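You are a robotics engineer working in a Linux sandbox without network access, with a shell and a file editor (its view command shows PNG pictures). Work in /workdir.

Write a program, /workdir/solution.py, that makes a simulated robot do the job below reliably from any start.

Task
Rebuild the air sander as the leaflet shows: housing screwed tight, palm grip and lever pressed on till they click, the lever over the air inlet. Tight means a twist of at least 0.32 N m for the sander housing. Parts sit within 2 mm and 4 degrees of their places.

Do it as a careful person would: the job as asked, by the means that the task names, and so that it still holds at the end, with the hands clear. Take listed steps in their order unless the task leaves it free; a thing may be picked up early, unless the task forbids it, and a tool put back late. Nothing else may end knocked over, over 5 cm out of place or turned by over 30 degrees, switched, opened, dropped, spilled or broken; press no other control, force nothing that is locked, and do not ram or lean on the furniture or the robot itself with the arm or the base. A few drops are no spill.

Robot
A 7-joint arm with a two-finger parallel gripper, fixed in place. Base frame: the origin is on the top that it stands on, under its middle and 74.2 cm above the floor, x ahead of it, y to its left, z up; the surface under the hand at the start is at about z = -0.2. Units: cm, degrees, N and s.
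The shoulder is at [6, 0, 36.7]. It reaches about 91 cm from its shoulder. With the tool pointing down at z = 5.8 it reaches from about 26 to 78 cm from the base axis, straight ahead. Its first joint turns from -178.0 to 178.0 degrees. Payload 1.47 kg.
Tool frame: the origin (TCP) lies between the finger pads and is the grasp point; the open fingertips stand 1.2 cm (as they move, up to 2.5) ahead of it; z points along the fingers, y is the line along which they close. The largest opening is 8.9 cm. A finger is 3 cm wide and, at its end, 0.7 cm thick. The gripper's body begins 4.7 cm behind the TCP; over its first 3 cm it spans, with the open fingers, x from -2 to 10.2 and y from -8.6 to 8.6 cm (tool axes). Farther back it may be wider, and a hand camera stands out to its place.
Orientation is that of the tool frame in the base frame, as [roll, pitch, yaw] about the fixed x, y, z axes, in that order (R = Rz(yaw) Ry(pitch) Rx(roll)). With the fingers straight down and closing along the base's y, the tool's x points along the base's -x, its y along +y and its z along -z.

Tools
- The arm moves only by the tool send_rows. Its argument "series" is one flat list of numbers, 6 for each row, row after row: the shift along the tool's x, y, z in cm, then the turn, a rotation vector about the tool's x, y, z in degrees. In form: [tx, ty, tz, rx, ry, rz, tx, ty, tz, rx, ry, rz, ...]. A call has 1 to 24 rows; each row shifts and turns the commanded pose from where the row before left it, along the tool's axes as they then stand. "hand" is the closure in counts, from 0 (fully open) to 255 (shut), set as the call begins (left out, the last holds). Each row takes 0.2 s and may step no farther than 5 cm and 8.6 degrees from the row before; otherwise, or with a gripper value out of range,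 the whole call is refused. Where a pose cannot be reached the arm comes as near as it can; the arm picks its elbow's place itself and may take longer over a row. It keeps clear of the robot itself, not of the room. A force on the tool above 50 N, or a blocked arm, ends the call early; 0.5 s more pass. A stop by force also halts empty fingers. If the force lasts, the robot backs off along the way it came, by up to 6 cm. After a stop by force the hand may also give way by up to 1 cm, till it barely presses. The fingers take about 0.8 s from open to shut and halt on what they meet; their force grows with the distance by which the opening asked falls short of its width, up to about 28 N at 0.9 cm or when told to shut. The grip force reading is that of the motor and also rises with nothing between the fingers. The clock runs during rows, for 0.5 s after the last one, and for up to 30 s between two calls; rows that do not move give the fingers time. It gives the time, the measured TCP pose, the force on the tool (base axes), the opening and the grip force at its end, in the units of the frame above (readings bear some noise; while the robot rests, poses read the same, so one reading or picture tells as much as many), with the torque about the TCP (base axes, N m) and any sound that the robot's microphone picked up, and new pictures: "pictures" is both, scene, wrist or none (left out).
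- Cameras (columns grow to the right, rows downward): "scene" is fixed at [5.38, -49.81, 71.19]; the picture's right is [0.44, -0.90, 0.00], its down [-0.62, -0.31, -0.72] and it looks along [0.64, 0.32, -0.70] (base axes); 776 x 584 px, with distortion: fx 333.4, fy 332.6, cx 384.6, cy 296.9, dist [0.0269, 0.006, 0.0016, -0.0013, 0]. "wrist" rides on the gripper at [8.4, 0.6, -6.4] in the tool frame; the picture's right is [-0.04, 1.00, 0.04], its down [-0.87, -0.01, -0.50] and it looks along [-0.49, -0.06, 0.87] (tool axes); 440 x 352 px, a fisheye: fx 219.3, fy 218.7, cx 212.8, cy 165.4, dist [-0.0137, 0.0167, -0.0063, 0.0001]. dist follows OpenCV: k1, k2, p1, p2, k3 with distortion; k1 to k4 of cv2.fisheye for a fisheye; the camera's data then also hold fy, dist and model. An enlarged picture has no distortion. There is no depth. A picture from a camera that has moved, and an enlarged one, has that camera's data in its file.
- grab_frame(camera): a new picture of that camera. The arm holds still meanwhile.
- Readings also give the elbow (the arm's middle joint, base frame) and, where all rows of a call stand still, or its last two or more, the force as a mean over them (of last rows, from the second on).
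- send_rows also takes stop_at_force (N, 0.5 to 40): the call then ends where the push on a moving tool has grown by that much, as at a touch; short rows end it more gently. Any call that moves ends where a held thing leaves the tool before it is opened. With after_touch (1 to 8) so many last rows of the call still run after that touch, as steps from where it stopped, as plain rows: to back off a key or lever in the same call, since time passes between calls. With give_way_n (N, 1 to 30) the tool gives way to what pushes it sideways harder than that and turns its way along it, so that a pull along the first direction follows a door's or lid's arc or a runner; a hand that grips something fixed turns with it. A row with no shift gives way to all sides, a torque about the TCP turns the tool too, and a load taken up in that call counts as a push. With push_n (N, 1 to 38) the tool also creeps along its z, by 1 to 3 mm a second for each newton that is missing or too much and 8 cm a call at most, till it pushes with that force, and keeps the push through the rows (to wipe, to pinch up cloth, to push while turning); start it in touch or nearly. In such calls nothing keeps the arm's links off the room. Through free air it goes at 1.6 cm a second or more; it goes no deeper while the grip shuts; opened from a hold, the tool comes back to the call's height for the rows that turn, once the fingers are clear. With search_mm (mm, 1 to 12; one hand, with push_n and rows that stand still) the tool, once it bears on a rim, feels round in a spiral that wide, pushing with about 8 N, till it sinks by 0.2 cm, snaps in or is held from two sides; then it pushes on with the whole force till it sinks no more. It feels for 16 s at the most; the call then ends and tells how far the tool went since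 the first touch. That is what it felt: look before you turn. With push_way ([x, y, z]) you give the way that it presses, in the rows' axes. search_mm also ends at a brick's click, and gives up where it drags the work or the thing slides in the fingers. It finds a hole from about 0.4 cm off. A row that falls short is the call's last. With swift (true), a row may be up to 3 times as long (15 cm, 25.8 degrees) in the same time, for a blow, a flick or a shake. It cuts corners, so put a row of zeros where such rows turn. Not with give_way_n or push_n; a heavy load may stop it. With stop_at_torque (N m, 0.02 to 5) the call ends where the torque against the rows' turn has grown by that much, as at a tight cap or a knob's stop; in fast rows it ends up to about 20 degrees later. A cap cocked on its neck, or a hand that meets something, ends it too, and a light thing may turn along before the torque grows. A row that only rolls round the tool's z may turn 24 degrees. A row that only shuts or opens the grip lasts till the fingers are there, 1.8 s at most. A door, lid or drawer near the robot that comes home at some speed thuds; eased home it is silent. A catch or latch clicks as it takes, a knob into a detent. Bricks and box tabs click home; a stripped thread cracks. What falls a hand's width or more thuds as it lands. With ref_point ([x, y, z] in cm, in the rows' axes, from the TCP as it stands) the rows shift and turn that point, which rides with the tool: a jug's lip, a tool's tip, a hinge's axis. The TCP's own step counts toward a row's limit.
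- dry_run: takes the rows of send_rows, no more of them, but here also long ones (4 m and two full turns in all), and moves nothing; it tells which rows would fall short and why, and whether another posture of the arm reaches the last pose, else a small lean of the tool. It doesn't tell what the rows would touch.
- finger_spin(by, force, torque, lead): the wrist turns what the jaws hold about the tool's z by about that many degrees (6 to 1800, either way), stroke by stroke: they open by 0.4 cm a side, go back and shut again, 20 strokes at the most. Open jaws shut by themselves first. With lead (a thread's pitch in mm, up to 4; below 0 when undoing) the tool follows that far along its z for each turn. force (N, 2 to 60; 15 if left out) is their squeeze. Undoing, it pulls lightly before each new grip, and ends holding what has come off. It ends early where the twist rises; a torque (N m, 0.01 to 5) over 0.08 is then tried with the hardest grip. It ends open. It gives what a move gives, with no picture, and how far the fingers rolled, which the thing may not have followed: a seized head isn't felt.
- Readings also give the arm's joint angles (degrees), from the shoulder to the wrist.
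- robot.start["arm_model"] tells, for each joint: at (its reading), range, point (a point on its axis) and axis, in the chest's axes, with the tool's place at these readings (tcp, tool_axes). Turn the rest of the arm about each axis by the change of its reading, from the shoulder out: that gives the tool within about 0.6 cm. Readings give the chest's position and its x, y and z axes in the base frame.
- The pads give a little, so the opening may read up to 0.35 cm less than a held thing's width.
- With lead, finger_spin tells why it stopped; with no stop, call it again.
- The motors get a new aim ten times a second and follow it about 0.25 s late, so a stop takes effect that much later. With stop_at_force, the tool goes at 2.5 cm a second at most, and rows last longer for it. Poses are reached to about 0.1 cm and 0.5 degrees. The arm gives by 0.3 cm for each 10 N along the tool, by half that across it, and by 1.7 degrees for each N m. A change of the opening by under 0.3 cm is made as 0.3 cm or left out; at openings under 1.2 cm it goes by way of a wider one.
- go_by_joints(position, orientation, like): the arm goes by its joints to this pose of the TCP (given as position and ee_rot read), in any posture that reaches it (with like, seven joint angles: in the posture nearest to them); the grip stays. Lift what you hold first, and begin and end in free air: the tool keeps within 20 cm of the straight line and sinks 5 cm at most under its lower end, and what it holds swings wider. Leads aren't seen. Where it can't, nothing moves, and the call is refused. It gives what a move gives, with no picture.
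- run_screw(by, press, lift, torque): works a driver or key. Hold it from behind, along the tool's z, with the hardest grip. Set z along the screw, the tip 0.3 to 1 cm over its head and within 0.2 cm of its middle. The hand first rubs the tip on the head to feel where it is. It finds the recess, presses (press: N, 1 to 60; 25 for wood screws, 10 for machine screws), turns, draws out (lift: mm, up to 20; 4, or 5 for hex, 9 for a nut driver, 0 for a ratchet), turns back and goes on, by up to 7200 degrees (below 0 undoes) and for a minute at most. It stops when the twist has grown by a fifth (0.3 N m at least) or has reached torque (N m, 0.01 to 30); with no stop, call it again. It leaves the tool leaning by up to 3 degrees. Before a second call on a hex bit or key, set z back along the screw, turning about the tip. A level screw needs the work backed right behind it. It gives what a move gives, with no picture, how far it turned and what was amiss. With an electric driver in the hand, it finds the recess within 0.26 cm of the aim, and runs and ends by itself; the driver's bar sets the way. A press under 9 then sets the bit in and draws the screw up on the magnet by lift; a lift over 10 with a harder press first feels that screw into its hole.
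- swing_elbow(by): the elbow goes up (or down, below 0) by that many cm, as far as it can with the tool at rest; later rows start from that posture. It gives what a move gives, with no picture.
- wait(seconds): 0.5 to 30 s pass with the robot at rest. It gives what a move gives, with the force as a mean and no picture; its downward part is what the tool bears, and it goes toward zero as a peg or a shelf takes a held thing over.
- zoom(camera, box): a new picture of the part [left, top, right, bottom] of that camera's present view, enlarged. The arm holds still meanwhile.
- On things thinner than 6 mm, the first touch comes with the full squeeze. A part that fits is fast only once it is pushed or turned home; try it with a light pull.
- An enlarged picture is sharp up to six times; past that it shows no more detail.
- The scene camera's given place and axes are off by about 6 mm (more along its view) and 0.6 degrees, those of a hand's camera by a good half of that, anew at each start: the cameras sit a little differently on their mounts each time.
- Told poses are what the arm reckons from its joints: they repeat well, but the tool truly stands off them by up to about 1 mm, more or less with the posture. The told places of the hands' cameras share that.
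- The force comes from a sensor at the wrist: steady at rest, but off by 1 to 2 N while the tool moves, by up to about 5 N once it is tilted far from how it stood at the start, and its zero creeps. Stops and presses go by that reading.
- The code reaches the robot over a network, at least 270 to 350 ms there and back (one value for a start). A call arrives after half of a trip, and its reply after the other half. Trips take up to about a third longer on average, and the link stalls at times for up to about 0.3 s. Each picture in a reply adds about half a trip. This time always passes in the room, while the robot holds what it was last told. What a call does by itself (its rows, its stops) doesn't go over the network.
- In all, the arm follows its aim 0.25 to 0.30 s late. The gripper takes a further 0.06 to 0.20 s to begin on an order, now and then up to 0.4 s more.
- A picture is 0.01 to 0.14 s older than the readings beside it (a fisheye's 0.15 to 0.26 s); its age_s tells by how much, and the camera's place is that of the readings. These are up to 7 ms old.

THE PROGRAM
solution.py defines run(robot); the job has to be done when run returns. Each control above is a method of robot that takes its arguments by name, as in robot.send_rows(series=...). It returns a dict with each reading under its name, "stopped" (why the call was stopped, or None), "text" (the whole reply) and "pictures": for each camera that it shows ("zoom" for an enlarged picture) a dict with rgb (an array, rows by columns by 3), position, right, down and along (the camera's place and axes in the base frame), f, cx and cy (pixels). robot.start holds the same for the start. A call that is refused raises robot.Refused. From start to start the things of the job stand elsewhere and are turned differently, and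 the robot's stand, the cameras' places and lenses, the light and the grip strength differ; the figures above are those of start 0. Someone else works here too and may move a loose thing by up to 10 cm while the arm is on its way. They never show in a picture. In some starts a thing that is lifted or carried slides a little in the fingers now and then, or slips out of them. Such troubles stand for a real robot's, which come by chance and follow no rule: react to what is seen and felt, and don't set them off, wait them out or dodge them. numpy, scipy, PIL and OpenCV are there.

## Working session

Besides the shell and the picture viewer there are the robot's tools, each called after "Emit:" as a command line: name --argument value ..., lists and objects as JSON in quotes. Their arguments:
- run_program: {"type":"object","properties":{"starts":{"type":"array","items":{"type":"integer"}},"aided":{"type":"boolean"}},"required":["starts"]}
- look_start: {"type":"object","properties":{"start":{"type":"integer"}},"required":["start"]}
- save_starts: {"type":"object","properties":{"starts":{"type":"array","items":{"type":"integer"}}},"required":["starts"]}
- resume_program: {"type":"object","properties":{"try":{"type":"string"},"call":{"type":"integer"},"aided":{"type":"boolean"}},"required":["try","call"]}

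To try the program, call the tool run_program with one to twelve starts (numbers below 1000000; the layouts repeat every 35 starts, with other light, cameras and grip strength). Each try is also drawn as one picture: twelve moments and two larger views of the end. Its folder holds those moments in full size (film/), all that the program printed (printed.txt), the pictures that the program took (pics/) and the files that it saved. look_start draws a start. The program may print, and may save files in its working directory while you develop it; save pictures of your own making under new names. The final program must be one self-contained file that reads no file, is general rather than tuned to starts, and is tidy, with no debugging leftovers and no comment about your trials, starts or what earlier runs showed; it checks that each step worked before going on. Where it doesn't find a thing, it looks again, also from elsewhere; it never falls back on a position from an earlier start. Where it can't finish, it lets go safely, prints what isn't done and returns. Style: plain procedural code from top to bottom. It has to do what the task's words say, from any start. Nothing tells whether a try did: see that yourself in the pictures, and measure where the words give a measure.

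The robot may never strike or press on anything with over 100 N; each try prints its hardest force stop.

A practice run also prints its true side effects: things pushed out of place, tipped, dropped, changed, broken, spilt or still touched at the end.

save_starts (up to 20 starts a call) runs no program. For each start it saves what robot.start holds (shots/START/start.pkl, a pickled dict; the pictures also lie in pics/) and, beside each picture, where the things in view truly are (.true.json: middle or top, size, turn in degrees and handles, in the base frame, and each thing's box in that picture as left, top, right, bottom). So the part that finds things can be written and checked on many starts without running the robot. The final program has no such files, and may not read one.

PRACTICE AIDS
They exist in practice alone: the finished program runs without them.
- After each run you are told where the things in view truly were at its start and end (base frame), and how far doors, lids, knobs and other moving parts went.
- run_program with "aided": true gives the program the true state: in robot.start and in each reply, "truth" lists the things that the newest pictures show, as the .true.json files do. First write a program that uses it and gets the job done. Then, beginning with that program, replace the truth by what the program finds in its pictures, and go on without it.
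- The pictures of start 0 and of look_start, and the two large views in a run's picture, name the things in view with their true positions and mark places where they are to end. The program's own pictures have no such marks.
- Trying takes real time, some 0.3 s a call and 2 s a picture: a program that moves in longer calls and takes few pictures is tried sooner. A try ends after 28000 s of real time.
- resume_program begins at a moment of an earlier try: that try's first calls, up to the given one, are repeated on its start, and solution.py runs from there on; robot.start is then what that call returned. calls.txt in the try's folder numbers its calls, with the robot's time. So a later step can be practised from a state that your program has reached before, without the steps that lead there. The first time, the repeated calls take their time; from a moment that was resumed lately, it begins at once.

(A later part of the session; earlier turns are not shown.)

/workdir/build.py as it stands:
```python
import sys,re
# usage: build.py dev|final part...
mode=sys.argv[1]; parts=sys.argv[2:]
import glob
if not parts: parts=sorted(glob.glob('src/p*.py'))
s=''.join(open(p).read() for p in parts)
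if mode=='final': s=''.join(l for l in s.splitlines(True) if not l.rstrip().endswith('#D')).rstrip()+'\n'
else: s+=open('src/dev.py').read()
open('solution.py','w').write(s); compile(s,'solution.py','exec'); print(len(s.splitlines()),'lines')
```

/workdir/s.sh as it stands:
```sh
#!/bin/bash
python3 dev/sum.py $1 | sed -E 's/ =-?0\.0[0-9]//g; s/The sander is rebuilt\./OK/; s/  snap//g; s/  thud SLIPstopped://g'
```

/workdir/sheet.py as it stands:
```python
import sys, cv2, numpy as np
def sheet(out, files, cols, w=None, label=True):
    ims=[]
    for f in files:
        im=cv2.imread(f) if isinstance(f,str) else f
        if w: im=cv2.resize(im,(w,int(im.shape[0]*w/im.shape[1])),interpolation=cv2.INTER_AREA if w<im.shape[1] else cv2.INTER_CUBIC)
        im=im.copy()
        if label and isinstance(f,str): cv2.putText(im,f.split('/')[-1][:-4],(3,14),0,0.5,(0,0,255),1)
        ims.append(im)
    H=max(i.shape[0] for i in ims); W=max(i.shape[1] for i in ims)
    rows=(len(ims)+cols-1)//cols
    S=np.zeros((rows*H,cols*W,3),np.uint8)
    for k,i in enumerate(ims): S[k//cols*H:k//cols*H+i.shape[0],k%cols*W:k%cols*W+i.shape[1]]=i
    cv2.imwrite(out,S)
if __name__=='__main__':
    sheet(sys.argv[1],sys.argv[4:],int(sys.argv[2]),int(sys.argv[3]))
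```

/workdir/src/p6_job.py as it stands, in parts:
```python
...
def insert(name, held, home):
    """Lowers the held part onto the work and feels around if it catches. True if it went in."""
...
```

Emit:
run_program --starts '[352,353,354,355,356,357,358,359,360,361]' --aided true

```text
start 352: the program ran to its end; ended at 319 s after 153 calls; force stops 0; side effects: none; picture: runs/046_start352/film.png
truly, at the start (base frame, cm): large bearing middle [55.3, -18.2, 0.4], turned -5.0 degrees; lower end plate middle [51.9, -11.4, 0.8], turned 161.0 degrees; slotted rotor middle [41.0, -40.8, 1.0], turned 81.0 degrees; motor cylinder middle [60.9, -11.1, 1.0], turned 90.0 degrees; upper end plate middle [38.4, -35.9, 0.6], turned 111.0 degrees; small bearing middle [56.5, -40.1, 0.4], turned 34.0 degrees; sander housing middle [35.1, -19.1, 2.1], turned -47.0 degrees; palm grip middle [67.5, -22.6, 0.6], turned 60.0 degrees; throttle lever middle [23.9, -28.6, 0.5], turned -153.0 degrees
truly, at the end (base frame, cm): large bearing middle [55.3, -18.2, 0.4], turned -5.0 degrees; lower end plate middle [51.9, -11.4, 0.8], turned 161.0 degrees; slotted rotor middle [41.0, -40.8, 1.0], turned 81.0 degrees; motor cylinder middle [60.9, -11.1, 1.0], turned 90.0 degrees; rotor vane middle [73.4, -29.6, 1.3], turned 105.0 degrees; rotor vane middle [70.6, -30.4, 1.3], turned 105.0 degrees; rotor vane middle [67.8, -31.1, 1.3], turned 105.0 degrees; rotor vane middle [64.9, -31.9, 1.3], turned 105.0 degrees; rotor vane middle [62.1, -32.7, 1.3], turned -72.0 degrees; upper end plate middle [38.4, -35.9, 0.6], turned 111.0 degrees; small bearing middle [56.5, -40.1, 0.4], turned 34.0 degrees; sander housing middle [50.8, -24.7, 7.9], turned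 60.0 degrees; palm grip middle [67.5, -22.6, 0.6], turned 60.0 degrees; throttle lever middle [23.9, -28.6, 0.5], turned -153.0 degrees; vane holder middle [67.8, -31.1, 0.5], turned -165.0 degrees; leaflet middle [43.4, -60.4, 13.4], turned -169.0 degrees
True

start 353: the program ran to its end; ended at 523 s after 256 calls; force stops 0; side effects: none; picture: runs/046_start353/film.png
truly, at the start (base frame, cm): large bearing middle [69.4, -5.5, -0.2], turned 29.0 degrees; lower end plate middle [50.9, -0.2, 0.1], turned -72.0 degrees; slotted rotor middle [32.4, 0.6, 0.3], turned 115.0 degrees; motor cylinder middle [37.6, 8.1, 0.3], turned -8.0 degrees; upper end plate middle [69.5, 8.0, 0.0], turned 136.0 degrees; small bearing middle [50.7, 30.2, -0.2], turned 128.0 degrees; sander housing middle [62.0, 23.6, 1.5], turned -144.0 degrees; palm grip middle [31.7, 27.4, 0.0], turned 156.0 degrees; throttle lever middle [78.3, 22.5, -0.1], turned 5.0 degrees; vane holder middle [39.7, 18.8, -0.1], turned -9.0 degrees
truly, at the end (base frame, cm): large bearing middle [69.4, -5.5, -0.2], turned 29.0 degrees; lower end plate middle [50.9, -0.2, 0.1], turned -72.0 degrees; slotted rotor middle [32.4, 0.6, 0.3], turned 115.0 degrees; motor cylinder middle [37.6, 8.1, 0.3], turned -8.0 degrees; rotor vane middle [33.9, 19.7, 0.7], turned -99.0 degrees; rotor vane middle [36.8, 19.3, 0.7], turned -99.0 degrees; rotor vane middle [39.7, 18.8, 0.7], turned -99.0 degrees; rotor vane middle [42.7, 18.4, 0.7], turned 79.0 degrees; rotor vane middle [45.6, 17.9, 0.7], turned -99.0 degrees; upper end plate middle [69.5, 8.0, 0.0], turned 136.0 degrees; small bearing middle [50.7, 30.2, -0.2], turned 128.0 degrees; sander housing middle [58.5, 9.7, 7.4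], turned -78.0 degrees; palm grip middle [31.7, 27.4, 0.0], turned 156.0 degrees; throttle lever middle [78.3, 22.5, -0.1], turned 5.0 degrees; vane holder middle [39.7, 18.8, -0.1], turned -9.0 degrees; leaflet middle [58.3, 45.3, 12.6], turned 11.0 degrees
True

start 354: the program ran to its end; ended at 493 s after 218 calls; force stops 0; side effects: none; picture: runs/046_start354/film.png
truly, at the start (base frame, cm): large bearing middle [65.3, 52.7, 0.3], turned 65.0 degrees; lower end plate middle [23.4, 30.8, 0.6], turned -16.0 degrees; slotted rotor middle [43.4, 40.7, 0.8], turned -148.0 degrees; motor cylinder middle [48.1, 46.7, 0.8], turned -12.0 degrees; upper end plate middle [36.4, 30.9, 0.5], turned -38.0 degrees; small bearing middle [53.9, 25.3, 0.3], turned 72.0 degrees; sander housing middle [76.6, 44.9, 2.0], turned -141.0 degrees; palm grip middle [44.0, 20.7, 0.5], turned 175.0 degrees; throttle lever middle [62.7, 39.0, 0.4], turned 49.0 degrees; leaflet middle [17.5, 54.8, 12.3], turned 50.0 degrees
truly, at the end (base frame, cm): large bearing middle [65.3, 52.7, 0.3], turned 65.0 degrees; lower end plate middle [23.4, 30.8, 0.6], turned -16.0 degrees; slotted rotor middle [43.4, 40.7, 0.8], turned -148.0 degrees; motor cylinder middle [48.1, 46.7, 0.8], turned -12.0 degrees; rotor vane middle [24.0, 15.4, 1.2], turned -34.0 degrees; rotor vane middle [25.5, 18.0, 1.2], turned 150.0 degrees; rotor vane middle [26.9, 20.5, 1.2], turned -32.0 degrees; rotor vane middle [28.4, 23.1, 1.2], turned 154.0 degrees; rotor vane middle [29.9, 25.6, 1.2], turned 157.0 degrees; upper end plate middle [36.4, 30.9, 0.5], turned -38.0 degrees; small bearing middle [53.9, 25.3, 0.3], turned 72.0 degrees; sander housing middle [48.9, 31.0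, 7.8], turned -52.0 degrees; palm grip middle [44.0, 20.7, 0.5], turned 175.0 degrees; throttle lever middle [62.7, 39.0, 0.4], turned 49.0 degrees; vane holder middle [26.9, 20.5, 0.4], turned 60.0 degrees; leaflet middle [17.5, 54.8, 12.3], turned 50.0 degrees
True

start 355: the program ran to its end; ended at 289 s after 148 calls; force stops 0; side effects: none; picture: runs/046_start355/film.png
truly, at the start (base frame, cm): large bearing middle [31.2, 43.4, -0.2], turned 136.0 degrees; lower end plate middle [48.0, 55.8, 0.2], turned -143.0 degrees; slotted rotor middle [55.7, 40.9, 0.3], turned -34.0 degrees; motor cylinder middle [29.2, 53.7, 0.4], turned 157.0 degrees; rotor vane middle [16.3, 28.8, 0.7], turned -51.0 degrees; rotor vane middle [18.5, 30.6, 0.7], turned 131.0 degrees; rotor vane middle [20.7, 32.4, 0.7], turned 129.0 degrees; rotor vane middle [22.9, 34.1, 0.7], turned -51.0 degrees; rotor vane middle [25.1, 35.9, 0.7], turned -51.0 degrees; upper end plate middle [64.2, 23.3, 0.0], turned -17.0 degrees; small bearing middle [32.9, 15.8, -0.2], turned 133.0 degrees; sander housing middle [43.0, 45.5, 1.6], turned -70.0 degrees; palm grip middle [39.2, 20.9, 0.0], turned 100.0 degrees; throttle lever middle [66.8, 48.8, -0.1], turned 33.0 degrees; vane holder middle [20.7, 32.4, -0.1], turned 39.0 degrees
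truly, at the end (base frame, cm): large bearing middle [31.2, 43.4, -0.2], turned 136.0 degrees; lower end plate middle [48.0, 55.8, 0.2], turned -143.0 degrees; slotted rotor middle [55.7, 40.9, 0.3], turned -34.0 degrees; motor cylinder middle [29.2, 53.7, 0.4], turned 157.0 degrees; rotor vane middle [16.3, 28.8, 0.7], turned -51.0 degrees; rotor vane middle [18.5, 30.6, 0.7], turned 131.0 degrees; rotor vane middle [20.7, 32.4, 0.7], turned 129.0 degrees; rotor vane middle [22.9, 34.1, 0.7], turned -51.0 degrees; rotor vane middle [25.1, 35.9, 0.7], turned -51.0 degrees; upper end plate middle [64.2, 23.3, 0.0], turned -17.0 degrees; small bearing middle [32.9, 15.8, -0.2], turned 133.0 degrees; sander housing middle [44.6, 36.1, 7.1], turned -46.0 degrees; palm grip middle [39.2, 20.9, 0.0], turned 100.0 degrees; throttle lever middle [66.8, 48.8, -0.1], turned 33.0 degrees; vane holder middle [20.7, 32.4, -0.1], turned 39.0 degrees; leaflet middle [23.4, 73.3, 11.9], turned 44.0 degrees
True

start 356: the program ran to its end; ended at 293 s after 148 calls; force stops 0; side effects: none; picture: runs/046_start356/film.png
truly, at the start (base frame, cm): large bearing middle [53.9, 27.7, -0.3], turned 96.0 degrees; lower end plate middle [38.0, 53.5, 0.1], turned 121.0 degrees; slotted rotor middle [24.6, 15.9, 0.3], turned -170.0 degrees; motor cylinder middle [33.4, 40.6, 0.3], turned 145.0 degrees; rotor vane middle [23.7, 22.5, 0.6], turned -19.0 degrees; rotor vane middle [24.8, 25.3, 0.6], turned -21.0 degrees; upper end plate middle [38.4, 13.8, -0.1], turned 144.0 degrees; small bearing middle [39.4, 25.8, -0.3], turned -121.0 degrees; sander housing middle [54.2, 48.5, 1.4], turned 51.0 degrees; palm grip middle [78.3, 33.2, -0.1], turned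 171.0 degrees; throttle lever middle [62.2, 41.3, -0.2], turned 17.0 degrees; vane holder middle [25.8, 28.0, -0.2], turned 69.0 degrees; leaflet middle [25.1, 69.1, 12.9], turned 36.0 degrees
truly, at the end (base frame, cm): large bearing middle [53.9, 27.7, -0.3], turned 96.0 degrees; lower end plate middle [38.0, 53.5, 0.1], turned 121.0 degrees; slotted rotor middle [24.6, 15.9, 0.3], turned -170.0 degrees; motor cylinder middle [33.4, 40.6, 0.3], turned 145.0 degrees; rotor vane middle [23.7, 22.5, 0.6], turned -19.0 degrees; rotor vane middle [24.8, 25.3, 0.6], turned -21.0 degrees; rotor vane middle [25.8, 28.0, 0.6], turned 152.0 degrees; rotor vane middle [26.9, 30.7, 0.6], turned -21.0 degrees; rotor vane middle [28.0, 33.5, 0.6], turned 152.0 degrees; upper end plate middle [38.4, 13.8, -0.1], turned 144.0 degrees; small bearing middle [39.4, 25.8, -0.3], turned -121.0 degrees; sander housing middle [42.6, 37.8, 7.3], turned 134.0 degrees; palm grip middle [78.3, 33.2, -0.1], turned 171.0 degrees; throttle lever middle [62.2, 41.3, -0.2], turned 17.0 degrees; vane holder middle [25.8, 28.0, -0.2], turned 69.0 degrees; leaflet middle [25.1, 69.1, 12.9], turned 36.0 degrees
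True

start 357: the program ran to its end; ended at 298 s after 152 calls; force stops 0; side effects: none; picture: runs/046_start357/film.png
truly, at the start (base frame, cm): large bearing middle [40.9, 25.2, 0.4], turned -79.0 degrees; lower end plate middle [54.2, 42.5, 0.8], turned -130.0 degrees; slotted rotor middle [28.0, 47.9, 0.9], turned 140.0 degrees; motor cylinder middle [27.5, 21.2, 1.0], turned -98.0 degrees; rotor vane middle [19.7, 25.3, 1.3], turned -24.0 degrees; rotor vane middle [20.9, 27.9, 1.3], turned -31.0 degrees; rotor vane middle [22.1, 30.5, 1.3], turned 150.0 degrees; rotor vane middle [23.3, 33.1, 1.3], turned 161.0 degrees; upper end plate middle [36.3, 49.8, 0.6], turned -158.0 degrees; small bearing middle [63.5, 46.8, 0.4], turned -78.0 degrees; sander housing middle [43.2, 62.7, 2.1], turned 163.0 degrees; palm grip middle [17.1, 48.4, 0.6], turned -122.0 degrees; throttle lever middle [54.9, 55.0, 0.5], turned 34.0 degrees; vane holder middle [20.9, 27.9, 0.5], turned 66.0 degrees
truly, at the end (base frame, cm): large bearing middle [40.9, 25.2, 0.4], turned -79.0 degrees; lower end plate middle [54.2, 42.5, 0.8], turned -130.0 degrees; slotted rotor middle [28.0, 47.9, 0.9], turned 140.0 degrees; motor cylinder middle [27.5, 21.2, 1.0], turned -98.0 degrees; rotor vane middle [18.6, 22.7, 1.3], turned 158.0 degrees; rotor vane middle [19.7, 25.3, 1.3], turned -24.0 degrees; rotor vane middle [20.9, 27.9, 1.3], turned -31.0 degrees; rotor vane middle [22.1, 30.5, 1.3], turned 150.0 degrees; rotor vane middle [23.3, 33.1, 1.3], turned 161.0 degrees; upper end plate middle [36.3, 49.8, 0.6], turned -158.0 degrees; small bearing middle [63.5, 46.8, 0.4], turned -78.0 degrees; sander housing middle [38.1, 36.2, 7.9], turned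 -40.0 degrees; palm grip middle [17.1, 48.4, 0.6], turned -122.0 degrees; throttle lever middle [54.9, 55.0, 0.5], turned 34.0 degrees; vane holder middle [20.9, 27.9, 0.5], turned 66.0 degrees; leaflet middle [7.8, 63.5, 13.2], turned 42.0 degrees
True

start 358: the program ran to its end; ended at 266 s after 139 calls; force stops 0; side effects: none; picture: runs/046_start358/film.png
truly, at the start (base frame, cm): large bearing middle [58.5, 31.4, 0.4], turned 87.0 degrees; lower end plate middle [46.6, 19.7, 0.7], turned 155.0 degrees; slotted rotor middle [43.2, 44.8, 0.9], turned -25.0 degrees; motor cylinder middle [36.5, 22.1, 0.9], turned 11.0 degrees; rotor vane middle [15.6, 18.2, 1.3], turned 119.0 degrees; rotor vane middle [18.4, 19.5, 1.3], turned -71.0 degrees; rotor vane middle [21.1, 20.7, 1.3], turned -72.0 degrees; upper end plate middle [31.3, 50.0, 0.5], turned -45.0 degrees; small bearing middle [19.9, 35.1, 0.4], turned -159.0 degrees; sander housing middle [48.2, 29.6, 2.1], turned -72.0 degrees; palm grip middle [66.9, 52.9, 0.5], turned -39.0 degrees; throttle lever middle [46.9, 52.5, 0.4], turned 55.0 degrees; vane holder middle [21.1, 20.7, 0.4], turned 25.0 degrees
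truly, at the end (base frame, cm): large bearing middle [58.5, 31.4, 0.4], turned 87.0 degrees; lower end plate middle [46.6, 19.7, 0.7], turned 155.0 degrees; slotted rotor middle [43.2, 44.8, 0.9], turned -25.0 degrees; motor cylinder middle [36.5, 22.1, 0.9], turned 11.0 degrees; rotor vane middle [15.6, 18.2, 1.3], turned 119.0 degrees; rotor vane middle [18.4, 19.5, 1.3], turned -71.0 degrees; rotor vane middle [21.1, 20.7, 1.3], turned -72.0 degrees; rotor vane middle [23.8, 22.0, 1.3], turned -62.0 degrees; rotor vane middle [26.5, 23.2, 1.3], turned -65.0 degrees; upper end plate middle [31.3, 50.0, 0.5], turned -45.0 degrees; small bearing middle [19.9, 35.1, 0.4], turned -159.0 degrees; sander housing middle [42.6, 33.1, 7.2], turned -22.0 degrees; palm grip middle [66.9, 52.9, 0.5], turned -39.0 degrees; throttle lever middle [46.9, 52.5, 0.4], turned 55.0 degrees; vane holder middle [21.1, 20.7, 0.4], turned 25.0 degrees; leaflet middle [9.7, 53.6, 13.4], turned 47.0 degrees
True

start 359: the program ran to its end; ended at 598 s after 263 calls; force stops 0; side effects: none; picture: runs/046_start359/film.png
truly, at the start (base frame, cm): large bearing middle [34.5, -13.8, 0.2], turned 117.0 degrees; lower end plate middle [44.0, 13.2, 0.5], turned -13.0 degrees; slotted rotor middle [40.5, -22.6, 0.7], turned -47.0 degrees; motor cylinder middle [51.9, -21.4, 0.7], turned 73.0 degrees; rotor vane middle [25.0, 11.6, 1.1], turned 60.0 degrees; rotor vane middle [27.5, 10.3, 1.1], turned 60.0 degrees; rotor vane middle [30.0, 9.0, 1.1], turned 66.0 degrees; rotor vane middle [32.6, 7.7, 1.1], turned 56.0 degrees; rotor vane middle [35.1, 6.4, 1.1], turned -110.0 degrees; upper end plate middle [28.1, -5.8, 0.4], turned 117.0 degrees; small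 bearing middle [79.0, -12.6, 0.2], turned -72.0 degrees; sander housing middle [68.0, 2.8, 1.8], turned -124.0 degrees; palm grip middle [35.8, -6.5, 0.4], turned -107.0 degrees; throttle lever middle [68.0, -9.3, 0.3], turned 37.0 degrees; vane holder middle [30.0, 9.0, 0.3], turned -27.0 degrees; leaflet middle [55.2, 27.5, 13.2], turned -9.0 degrees
truly, at the end (base frame, cm): large bearing middle [34.5, -13.8, 0.2], turned 117.0 degrees; lower end plate middle [44.0, 13.2, 0.5], turned -13.0 degrees; slotted rotor middle [40.5, -22.6, 0.7], turned -47.0 degrees; motor cylinder middle [51.9, -21.4, 0.7], turned 73.0 degrees; rotor vane middle [25.0, 11.6, 1.1], turned 60.0 degrees; rotor vane middle [27.5, 10.3, 1.1], turned 60.0 degrees; rotor vane middle [30.0, 9.0, 1.1], turned 66.0 degrees; rotor vane middle [32.6, 7.7, 1.1], turned 56.0 degrees; rotor vane middle [35.1, 6.4, 1.1], turned -110.0 degrees; upper end plate middle [28.1, -5.8, 0.4], turned 117.0 degrees; small bearing middle [79.0, -12.6, 0.2], turned -72.0 degrees; sander housing middle [50.4, -3.0, 7.4], turned 84.0 degrees; palm grip middle [35.8, -6.5, 0.4], turned -107.0 degrees; throttle lever middle [68.0, -9.3, 0.3], turned 37.0 degrees; vane holder middle [30.0, 9.0, 0.3], turned -27.0 degrees; leaflet middle [55.2, 27.5, 13.2], turned -9.0 degrees
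True

start 360: the program ran to its end; ended at 234 s after 128 calls; force stops 0; side effects: none; picture: runs/046_start360/film.png
truly, at the start (base frame, cm): large bearing middle [39.1, 57.3, 0.3], turned -28.0 degrees; lower end plate middle [44.6, 69.2, 0.6], turned -168.0 degrees; slotted rotor middle [26.5, 18.6, 0.8], turned 126.0 degrees; motor cylinder middle [66.4, 54.9, 0.8], turned -154.0 degrees; upper end plate middle [49.7, 36.7, 0.5], turned -83.0 degrees; small bearing middle [22.8, 24.3, 0.3], turned 150.0 degrees; sander housing middle [68.4, 37.4, 2.1], turned -70.0 degrees; palm grip middle [48.5, 51.0, 0.5], turned -174.0 degrees; throttle lever middle [47.6, 57.7, 0.4], turned 14.0 degrees; leaflet middle [15.4, 54.9, 13.1], turned 49.0 degrees; vane holder middle [21.4, 38.8, 0.4], turned 58.0 degrees
truly, at the end (base frame, cm): large bearing middle [39.1, 57.3, 0.3], turned -28.0 degrees; lower end plate middle [44.6, 69.2, 0.6], turned -168.0 degrees; slotted rotor middle [26.5, 18.6, 0.8], turned 126.0 degrees; motor cylinder middle [66.4, 54.9, 0.8], turned -154.0 degrees; rotor vane middle [18.1, 33.7, 1.2], turned -32.0 degrees; rotor vane middle [19.7, 36.3, 1.2], turned 147.0 degrees; rotor vane middle [21.4, 38.8, 1.2], turned -32.0 degrees; rotor vane middle [23.0, 41.4, 1.2], turned -32.0 degrees; rotor vane middle [24.6, 44.0, 1.2], turned 146.0 degrees; upper end plate middle [49.7, 36.7, 0.5], turned -83.0 degrees; small bearing middle [22.8, 24.3, 0.3], turned 150.0 degrees; sander housing middle [40.2, 41.8, 8.1], turned -38.0 degrees; palm grip middle [48.5, 51.0, 0.5], turned -174.0 degrees; throttle lever middle [47.6, 57.7, 0.4], turned 14.0 degrees; vane holder middle [21.4, 38.8, 0.4], turned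 58.0 degrees; leaflet middle [15.4, 54.9, 13.1], turned 49.0 degrees
True

start 361: the program ran to its end; ended at 244 s after 135 calls; force stops 0; side effects: none; picture: runs/046_start361/film.png
truly, at the start (base frame, cm): large bearing middle [34.5, 38.0, -0.2], turned -74.0 degrees; lower end plate middle [28.2, 44.7, 0.1], turned 28.0 degrees; slotted rotor middle [34.7, 26.2, 0.3], turned 104.0 degrees; motor cylinder middle [35.1, 18.7, 0.3], turned 87.0 degrees; upper end plate middle [55.8, 15.4, 0.0], turned 40.0 degrees; small bearing middle [59.1, 40.2, -0.2], turned -8.0 degrees; sander housing middle [45.8, 56.9, 1.4], turned 60.0 degrees; palm grip middle [44.9, 22.6, 0.0], turned 60.0 degrees; throttle lever middle [56.1, 44.2, -0.1], turned 58.0 degrees; vane holder middle [25.3, 26.4, -0.1], turned 51.0 degrees
truly, at the end (base frame, cm): large bearing middle [34.5, 38.0, -0.2], turned -74.0 degrees; lower end plate middle [28.2, 44.7, 0.1], turned 28.0 degrees; slotted rotor middle [34.7, 26.2, 0.3], turned 104.0 degrees; motor cylinder middle [35.1, 18.7, 0.3], turned 87.0 degrees; rotor vane middle [21.8, 22.1, 0.6], turned 142.0 degrees; rotor vane middle [23.6, 24.3, 0.6], turned -39.0 degrees; rotor vane middle [25.3, 26.4, 0.6], turned 142.0 degrees; rotor vane middle [27.1, 28.6, 0.6], turned -39.0 degrees; rotor vane middle [28.8, 30.8, 0.6], turned -39.0 degrees; upper end plate middle [55.8, 15.4, 0.0], turned 40.0 degrees; small bearing middle [59.1, 40.2, -0.2], turned -8.0 degrees; sander housing middle [40.8, 34.6, 7.0], turned 132.0 degrees; palm grip middle [44.9, 22.6, 0.0], turned 60.0 degrees; throttle lever middle [56.1, 44.2, -0.1], turned 58.0 degrees; vane holder middle [25.3, 26.4, -0.1], turned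 51.0 degrees; leaflet middle [17.7, 58.9, 12.6], turned 43.0 degrees
True
```

```bash
cd /workdir && ./s.sh 046 | cut -c1-150; python3 build.py final && cp solution.py /tmp/final1.py && python3 -c "
import solution" && rm -rf __pycache__; awk 'length>110' solution.py
```

```text
352 L2 True |H tip DROP-start lost high tip DROP-mid high i
353 L3 True |H s s s s s s s s s s s s s s s s s s s s REF#151 REF#153 REF#154 REF#155 REF#157 REF#159 s s s tip DROP-end DROP-mid high i
354 L4 True |H mv45 DROP-mid lost high mv34 DROP-start lost high mv3 tip gone i
355 L5 True |H tip DROP-start lost high tip DROP-end high i
356 L6 True |H tip DROP-start lost high tip DROP-end high i
357 L7 True |H mv10 DROP-mid lost high tip DROP-mid high i
358 L8 True |H tip DROP-end DROP-end high i
359 L9 True |H tip DROP-mid lost high gone heard: thud#149 DROP-mid lost s tip tip tip i
360 L10 True |H tip DROP-end high i
361 L11 True |H tip DROP-mid lost high i
1813 lines
```

Emit:
run_program --starts '[362,363,364,365,366,367,368,369,370,371,372,373]'

```text
start 362: the program ran to its end; ended at 1480 s after 857 calls; force stops 0; side effects: none; picture: runs/047_start362/film.png
truly, at the start (base frame, cm): large bearing middle [55.5, 48.0, -0.5], turned -79.0 degrees; lower end plate middle [53.8, 20.4, -0.2], turned -96.0 degrees; slotted rotor middle [25.4, 3.7, 0.0], turned -127.0 degrees; motor cylinder middle [43.7, 41.3, 0.0], turned 119.0 degrees; rotor vane middle [21.5, 15.9, 0.4], turned 168.0 degrees; rotor vane middle [22.8, 21.6, 0.4], turned 161.0 degrees; upper end plate middle [58.6, 30.7, -0.3], turned -67.0 degrees; small bearing middle [48.8, 45.0, -0.5], turned 108.0 degrees; sander housing middle [47.8, 11.6, 1.2], turned -80.0 degrees; palm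 grip middle [79.7, 30.8, -0.3], turned -155.0 degrees; throttle lever middle [65.3, 42.3, -0.4], turned 29.0 degrees; leaflet middle [25.3, 47.0, 11.5], turned 42.0 degrees; tool oil bottle middle [-17.5, 27.2, 10.6], turned 10.0 degrees; vane holder middle [22.1, 18.8, -0.4], turned 78.0 degrees
truly, at the end (base frame, cm): sander housing middle [46.8, 28.9, 6.5], turned 57.0 degrees; palm grip middle [45.9, 27.4, 9.1], turned -146.0 degrees; throttle lever middle [46.7, 28.7, 10.3], turned 57.0 degrees; leaflet middle [25.3, 47.0, 11.5], turned 42.0 degrees; vane holder middle [23.5, 19.4, -0.4], turned -102.0 degrees
The sander is rebuilt.

start 363: the program ran to its end; ended at 2062 s after 1183 calls; force stops 1, the hardest at 50 N; side effects: none; picture: runs/047_start363/film.png
truly, at the start (base frame, cm): large bearing middle [30.2, 37.6, 0.0], turned -53.0 degrees; lower end plate middle [42.3, 28.2, 0.3], turned -138.0 degrees; slotted rotor middle [56.4, 64.0, 0.5], turned 146.0 degrees; motor cylinder middle [47.8, 44.2, 0.5], turned 64.0 degrees; rotor vane middle [10.4, 39.6, 0.8], turned -16.0 degrees; rotor vane middle [11.2, 42.3, 0.8], turned 170.0 degrees; rotor vane middle [11.9, 45.0, 0.8], turned 161.0 degrees; upper end plate middle [53.5, 52.0, 0.2], turned 116.0 degrees; small bearing middle [23.0, 49.4, 0.0], turned 57.0 degrees; sander housing middle [31.0, 65.2, 1.6], turned -161.0 degrees; palm grip middle [41.9, 17.2, 0.2], turned 59.0 degrees; throttle lever middle [36.4, 37.9, 0.1], turned -107.0 degrees
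truly, at the end (base frame, cm): sander housing middle [34.6, 50.4, 6.7], turned 89.0 degrees; palm grip middle [34.6, 48.8, 9.3], turned 99.0 degrees; throttle lever middle [36.4, 37.9, 0.1], turned -107.0 degrees; vane holder middle [11.9, 45.0, 0.1], turned 74.0 degrees; leaflet middle [7.3, 69.2, 13.8], turned 52.0 degrees
Not done: lever

start 364: the program ran to its end; ended at 1350 s after 811 calls; force stops 0; side effects: none; picture: runs/047_start364/film.png
truly, at the start (base frame, cm): large bearing middle [52.1, 46.9, 0.2], turned 91.0 degrees; lower end plate middle [13.2, 42.5, 0.6], turned -179.0 degrees; slotted rotor middle [28.2, 56.9, 0.7], turned -141.0 degrees; motor cylinder middle [44.7, 54.6, 0.7], turned -79.0 degrees; upper end plate middle [52.1, 67.6, 0.4], turned -164.0 degrees; small bearing middle [25.6, 15.8, 0.2], turned -45.0 degrees; sander housing middle [41.2, 23.9, 1.8], turned -142.0 degrees; palm grip middle [20.1, 11.1, 0.4], turned 56.0 degrees; throttle lever middle [50.0, 38.5, 0.3], turned 107.0 degrees; leaflet middle [9.0, 67.9, 13.7], turned 47.0 degrees; vane holder middle [16.1, 28.1, 0.3], turned 67.0 degrees
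truly, at the end (base frame, cm): sander housing middle [34.6, 44.5, 7.0], turned 38.0 degrees; palm grip middle [33.3, 43.5, 9.6], turned 82.0 degrees; throttle lever middle [34.5, 44.4, 10.7], turned 38.0 degrees; vane holder middle [18.9, 29.3, 0.3], turned 67.0 degrees
The sander is rebuilt.

start 365: the program ran to its end; ended at 1412 s after 833 calls; force stops 1, the hardest at 50 N; side effects: none; picture: runs/047_start365/film.png
truly, at the start (base frame, cm): large bearing middle [38.5, 24.7, 0.4], turned -99.0 degrees; lower end plate middle [49.0, 15.1, 0.7], turned -54.0 degrees; slotted rotor middle [75.1, 21.8, 0.9], turned 137.0 degrees; motor cylinder middle [48.8, 45.8, 0.9], turned -28.0 degrees; rotor vane middle [29.7, 9.2, 1.2], turned -15.0 degrees; rotor vane middle [30.1, 12.0, 1.2], turned -9.0 degrees; rotor vane middle [30.6, 14.8, 1.2], turned 175.0 degrees; rotor vane middle [31.0, 17.5, 1.2], turned 177.0 degrees; rotor vane middle [31.5, 20.3, 1.2], turned -14.0 degrees; upper end plate middle [63.1, 32.9, 0.6], turned -102.0 degrees; small bearing middle [42.2, 19.8, 0.4], turned 138.0 degrees; sander housing middle [40.8, 52.8, 2.0], turned 129.0 degrees; palm grip middle [30.2, 40.8, 0.6], turned -179.0 degrees; throttle lever middle [58.6, 58.6, 0.4], turned 53.0 degrees; vane holder middle [30.6, 14.8, 0.5], turned 81.0 degrees
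truly, at the end (base frame, cm): sander housing middle [45.1, 34.4, 7.2], turned 133.0 degrees; palm grip middle [46.2, 33.2, 9.8], turned 165.0 degrees; throttle lever middle [45.2, 34.3, 10.9], turned 133.0 degrees; vane holder middle [30.6, 14.7, 0.5], turned 81.0 degrees
The sander is rebuilt.

start 366: the program ran to its end; ended at 1392 s after 813 calls; force stops 0; side effects: none; picture: runs/047_start366/film.png
truly, at the start (base frame, cm): large bearing middle [27.8, 35.4, -0.4], turned -55.0 degrees; lower end plate middle [38.9, 9.3, -0.1], turned -174.0 degrees; slotted rotor middle [31.6, 8.2, 0.1], turned -141.0 degrees; motor cylinder middle [17.2, 36.6, 0.1], turned -47.0 degrees; rotor vane middle [21.5, 11.6, 0.4], turned -52.0 degrees; upper end plate middle [49.4, 21.0, -0.3], turned 161.0 degrees; small bearing middle [34.8, 51.4, -0.4], turned 148.0 degrees; sander housing middle [40.3, 25.7, 1.3], turned 82.0 degrees; palm grip middle [43.5, 52.9, -0.3], turned 120.0 degrees; throttle lever middle [50.3, 38.4, -0.4], turned 74.0 degrees; vane holder middle [26.1, 15.2, -0.4], turned 38.0 degrees
truly, at the end (base frame, cm): sander housing middle [35.5, 34.0, 6.6], turned 173.0 degrees; palm grip middle [37.2, 33.8, 9.3], turned 116.0 degrees; throttle lever middle [35.7, 34.0, 10.5], turned 173.0 degrees; vane holder middle [26.1, 15.3, -0.3], turned 39.0 degrees; leaflet middle [11.9, 56.3, 11.7], turned 45.0 degrees
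The sander is rebuilt.

start 367: the program ran to its end; ended at 1400 s after 827 calls; force stops 0; side effects: none; picture: runs/047_start367/film.png
truly, at the start (base frame, cm): large bearing middle [34.0, 21.0, 0.4], turned 173.0 degrees; lower end plate middle [58.1, 52.4, 0.7], turned 49.0 degrees; slotted rotor middle [36.6, 44.1, 0.9], turned 150.0 degrees; motor cylinder middle [39.0, 24.2, 0.9], turned -96.0 degrees; upper end plate middle [55.1, 21.2, 0.5], turned 163.0 degrees; small bearing middle [52.0, 39.8, 0.4], turned 44.0 degrees; sander housing middle [20.3, 11.0, 2.0], turned -127.0 degrees; palm grip middle [42.6, 49.8, 0.5], turned -146.0 degrees; throttle lever middle [50.2, 8.8, 0.4], turned -86.0 degrees; vane holder middle [64.3, 41.1, 0.4], turned -119.0 degrees
truly, at the end (base frame, cm): sander housing middle [47.4, 31.1, 7.3], turned 155.0 degrees; palm grip middle [48.9, 30.4, 9.9], turned -156.0 degrees; throttle lever middle [47.5, 31.1, 11.1], turned 155.0 degrees; leaflet middle [66.5, 5.6, 13.1], turned -126.0 degrees; vane holder middle [64.3, 41.1, 0.4], turned -119.0 degrees
The sander is rebuilt.

start 368: the program ran to its end; ended at 1427 s after 819 calls; force stops 0; side effects: none; picture: runs/047_start368/film.png
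truly, at the start (base frame, cm): large bearing middle [54.4, 16.7, -0.3], turned 142.0 degrees; lower end plate middle [30.4, 40.8, 0.1], turned 43.0 degrees; slotted rotor middle [51.5, 27.2, 0.3], turned 135.0 degrees; motor cylinder middle [26.6, 53.2, 0.3], turned 53.0 degrees; rotor vane middle [17.4, 23.1, 0.7], turned 7.0 degrees; rotor vane middle [17.0, 26.2, 0.7], turned 7.0 degrees; rotor vane middle [16.7, 29.2, 0.7], turned 7.0 degrees; rotor vane middle [16.3, 32.2, 0.7], turned 7.0 degrees; rotor vane middle [16.0, 35.3, 0.7], turned 3.0 degrees; upper end plate middle [34.4, 10.1, -0.1], turned 109.0 degrees; small bearing middle [52.0, 39.4, -0.3], turned 97.0 degrees; sander housing middle [49.8, 61.6, 1.5], turned 42.0 degrees; palm grip middle [40.1, 48.5, -0.1], turned 18.0 degrees; throttle lever middle [59.9, 51.2, -0.2], turned 54.0 degrees; vane holder middle [16.7, 29.2, -0.2], turned 97.0 degrees
truly, at the end (base frame, cm): sander housing middle [43.5, 37.6, 7.1], turned -30.0 degrees; palm grip middle [41.9, 38.5, 10.0], turned -60.0 degrees; throttle lever middle [43.3, 37.7, 11.2], turned -30.0 degrees; vane holder middle [18.1, 29.8, -0.2], turned 97.0 degrees
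The sander is rebuilt.

start 369: the program ran to its end; ended at 1457 s after 811 calls; force stops 1, the hardest at 50 N; side effects: none; picture: runs/047_start369/film.png
truly, at the start (base frame, cm): large bearing middle [56.4, 28.5, 0.1], turned -16.0 degrees; lower end plate middle [51.1, 21.1, 0.5], turned 84.0 degrees; slotted rotor middle [16.3, 29.8, 0.6], turned -62.0 degrees; motor cylinder middle [33.7, 33.2, 0.7], turned -93.0 degrees; upper end plate middle [24.2, 22.8, 0.3], turned 134.0 degrees; small bearing middle [27.5, 38.8, 0.1], turned 86.0 degrees; sander housing middle [51.8, 45.1, 1.9], turned 63.0 degrees; palm grip middle [72.6, 45.7, 0.3], turned -57.0 degrees; throttle lever middle [61.9, 49.6, 0.2], turned 37.0 degrees; leaflet middle [19.3, 56.8, 12.5], turned 32.0 degrees; vane holder middle [27.2, 12.2, 0.2], turned 12.0 degrees
truly, at the end (base frame, cm): sander housing middle [44.6, 29.3, 7.4], turned -66.0 degrees; palm grip middle [43.9, 31.0, 10.2], turned -39.0 degrees; throttle lever middle [44.5, 29.5, 11.4], turned -66.0 degrees; vane holder middle [27.2, 12.2, 0.2], turned 11.0 degrees
The sander is rebuilt.

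start 370: the program ran to its end; ended at 1482 s after 857 calls; force stops 0; side effects: none; picture: runs/047_start370/film.png
truly, at the start (base frame, cm): large bearing middle [55.8, 39.5, -0.3], turned -160.0 degrees; lower end plate middle [52.5, 24.4, 0.0], turned -115.0 degrees; slotted rotor middle [26.3, 10.9, 0.2], turned -160.0 degrees; motor cylinder middle [63.4, 37.3, 0.2], turned 46.0 degrees; upper end plate middle [57.1, 12.2, -0.1], turned -121.0 degrees; small bearing middle [65.5, 51.6, -0.3], turned -90.0 degrees; sander housing middle [41.7, 46.2, 1.4], turned -90.0 degrees; palm grip middle [39.7, 16.0, -0.1], turned -64.0 degrees; throttle lever middle [58.2, 51.2, -0.2], turned 7.0 degrees; leaflet middle [12.0, 43.2, 13.4], turned 45.0 degrees; vane holder middle [21.2, 25.2, -0.2], turned 54.0 degrees
truly, at the end (base frame, cm): sander housing middle [40.3, 29.6, 6.7], turned -115.0 degrees; palm grip middle [41.0, 31.1, 9.4], turned -59.0 degrees; throttle lever middle [40.3, 29.7, 10.6], turned -115.0 degrees; vane holder middle [22.6, 25.8, -0.2], turned 54.0 degrees; leaflet middle [12.0, 43.2, 13.4], turned 45.0 degrees
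The sander is rebuilt.

start 371: the program ran to its end; ended at 1369 s after 819 calls; force stops 0; side effects: none; picture: runs/047_start371/film.png
truly, at the start (base frame, cm): large bearing middle [46.9, 48.2, 0.1], turned -6.0 degrees; lower end plate middle [25.9, 26.8, 0.5], turned 9.0 degrees; slotted rotor middle [67.8, 44.1, 0.7], turned 27.0 degrees; motor cylinder middle [58.3, 41.1, 0.7], turned -129.0 degrees; upper end plate middle [43.1, 2.0, 0.3], turned 13.0 degrees; small bearing middle [34.0, 31.3, 0.1], turned -61.0 degrees; sander housing middle [59.3, 9.2, 1.9], turned -72.0 degrees; palm grip middle [34.8, 10.7, 0.3], turned 152.0 degrees; throttle lever middle [23.0, 8.6, 0.2], turned -135.0 degrees
truly, at the end (base frame, cm): sander housing middle [45.0, 19.3, 7.5], turned -142.0 degrees; palm grip middle [46.4, 20.4, 10.3], turned -174.0 degrees; throttle lever middle [45.1, 19.4, 11.5], turned -142.0 degrees
The sander is rebuilt.

start 372: the program ran to its end; ended at 1430 s after 803 calls; force stops 0; side effects: none; picture: runs/047_start372/film.png
truly, at the start (base frame, cm): large bearing middle [29.5, 47.8, 0.3], turned -74.0 degrees; lower end plate middle [56.7, 46.0, 0.6], turned 36.0 degrees; slotted rotor middle [9.0, 24.5, 0.8], turned 116.0 degrees; motor cylinder middle [29.2, 21.9, 0.8], turned 126.0 degrees; rotor vane middle [19.6, 29.4, 1.1], turned -30.0 degrees; rotor vane middle [21.0, 31.9, 1.1], turned -34.0 degrees; rotor vane middle [22.4, 34.4, 1.1], turned 147.0 degrees; rotor vane middle [23.9, 36.9, 1.1], turned -28.0 degrees; upper end plate middle [52.4, 32.8, 0.5], turned -13.0 degrees; small bearing middle [31.9, 26.1, 0.3], turned 166.0 degrees; sander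 housing middle [43.0, 69.2, 1.9], turned -92.0 degrees; palm grip middle [42.8, 52.6, 0.5], turned -166.0 degrees; throttle lever middle [51.6, 57.2, 0.3], turned 1.0 degrees; leaflet middle [10.4, 64.7, 13.9], turned 48.0 degrees; tool oil bottle middle [-24.1, 32.7, 10.6], turned 80.0 degrees; vane holder middle [22.5, 34.4, 0.4], turned 60.0 degrees
truly, at the end (base frame, cm): sander housing middle [35.9, 46.5, 7.2], turned 65.0 degrees; palm grip middle [35.2, 45.0, 9.9], turned -179.0 degrees; throttle lever middle [35.8, 46.4, 11.1], turned 64.0 degrees; vane holder middle [22.5, 34.4, 0.4], turned 60.0 degrees; leaflet middle [10.4, 64.7, 13.9], turned 48.0 degrees
The sander is rebuilt.

start 373: the program ran to its end; ended at 1809 s after 1057 calls; force stops 0; side effects: none; picture: runs/047_start373/film.png
truly, at the start (base frame, cm): large bearing middle [35.0, 31.1, 0.0], turned 139.0 degrees; lower end plate middle [67.5, 24.7, 0.3], turned 117.0 degrees; slotted rotor middle [50.2, 20.2, 0.5], turned 68.0 degrees; motor cylinder middle [20.7, 43.2, 0.5], turned 88.0 degrees; upper end plate middle [46.9, 35.9, 0.2], turned -43.0 degrees; small bearing middle [53.9, 36.3, 0.0], turned -70.0 degrees; sander housing middle [65.2, 5.7, 1.7], turned 118.0 degrees; palm grip middle [58.3, 16.1, 0.2], turned 100.0 degrees; throttle lever middle [73.3, 18.2, 0.1], turned 18.0 degrees; tool oil bottle middle [-5.7, 65.5, 10.2], turned -26.0 degrees
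truly, at the end (base frame, cm): sander housing middle [51.2, 25.9, 6.9], turned -70.0 degrees; palm grip middle [50.7, 27.4, 9.5], turned 125.0 degrees; throttle lever middle [51.2, 26.0, 10.7], turned -70.0 degrees; vane holder middle [30.5, 37.8, 0.1], turned 1.0 degrees
The sander is rebuilt.
```

```bash
cd /workdir && ls runs/047_start363 runs/047_start363/pics | tail -8; ls runs/047_start363/pics | wc -l; grep -E "^spot|^fit|pic" runs/046_start353/log.txt | awk '/housing/' | cut -c1-110 | head -24; python3 - <<'E'
import glob,cv2,sys
sys.path.insert(0,'.')
from sheet import sheet
F=sorted(glob.glob('runs/047_start363/pics/*.png'))
ims=[]
for f in F[-62:-38]:
    im=cv2.imread(f); cv2.putText(im,f.split('/')[-1][:3],(3,24),0,0.9,(0,0,255),2); ims.append(im)
sheet('v/a.png',ims,6,260)
E
```

```text
989_zoom.json
989_zoom.png
992_zoom.json
992_zoom.png
995_zoom.json
995_zoom.png
999_zoom.json
999_zoom.png
472
#74 pic 24 zoom housing
spot housing 0.158 [62.922 22.504  2.286] 90.000
#77 pic 25 zoom housing
spot housing 0.448 [63.101 24.585  2.286] 90.000
#80 pic 26 zoom housing
spot housing 0.459 [63.372 24.601  2.286] 90.000
#83 pic 27 zoom housing
spot housing 0.073 [69.681  6.942  3.469] 0.000
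#86 pic 28 zoom housing
spot housing 0.144 [35.681 18.942  3.469] 0.000
#90 pic 29 zoom housing
spot housing 0.202 [64.931 22.442  3.469] 0.000
#93 pic 30 zoom housing
spot housing 0.420 [63.383 24.359  2.286] 90.000
#96 pic 31 zoom housing
spot housing 0.047 [54.181  6.692  3.469] 0.000
#100 pic 32 zoom housing
spot housing 0.041 [70.931  7.192  3.469] 0.000
#104 pic 33 zoom housing
spot housing 0.153 [35.681 19.942  3.469] 0.000
#108 pic 34 zoom housing
spot housing 0.043 [66.931 26.692  3.469] 0.000
#112 pic 35 zoom housing
spot housing 0.000 [ 38.681 -52.058   3.469] 0.000
```

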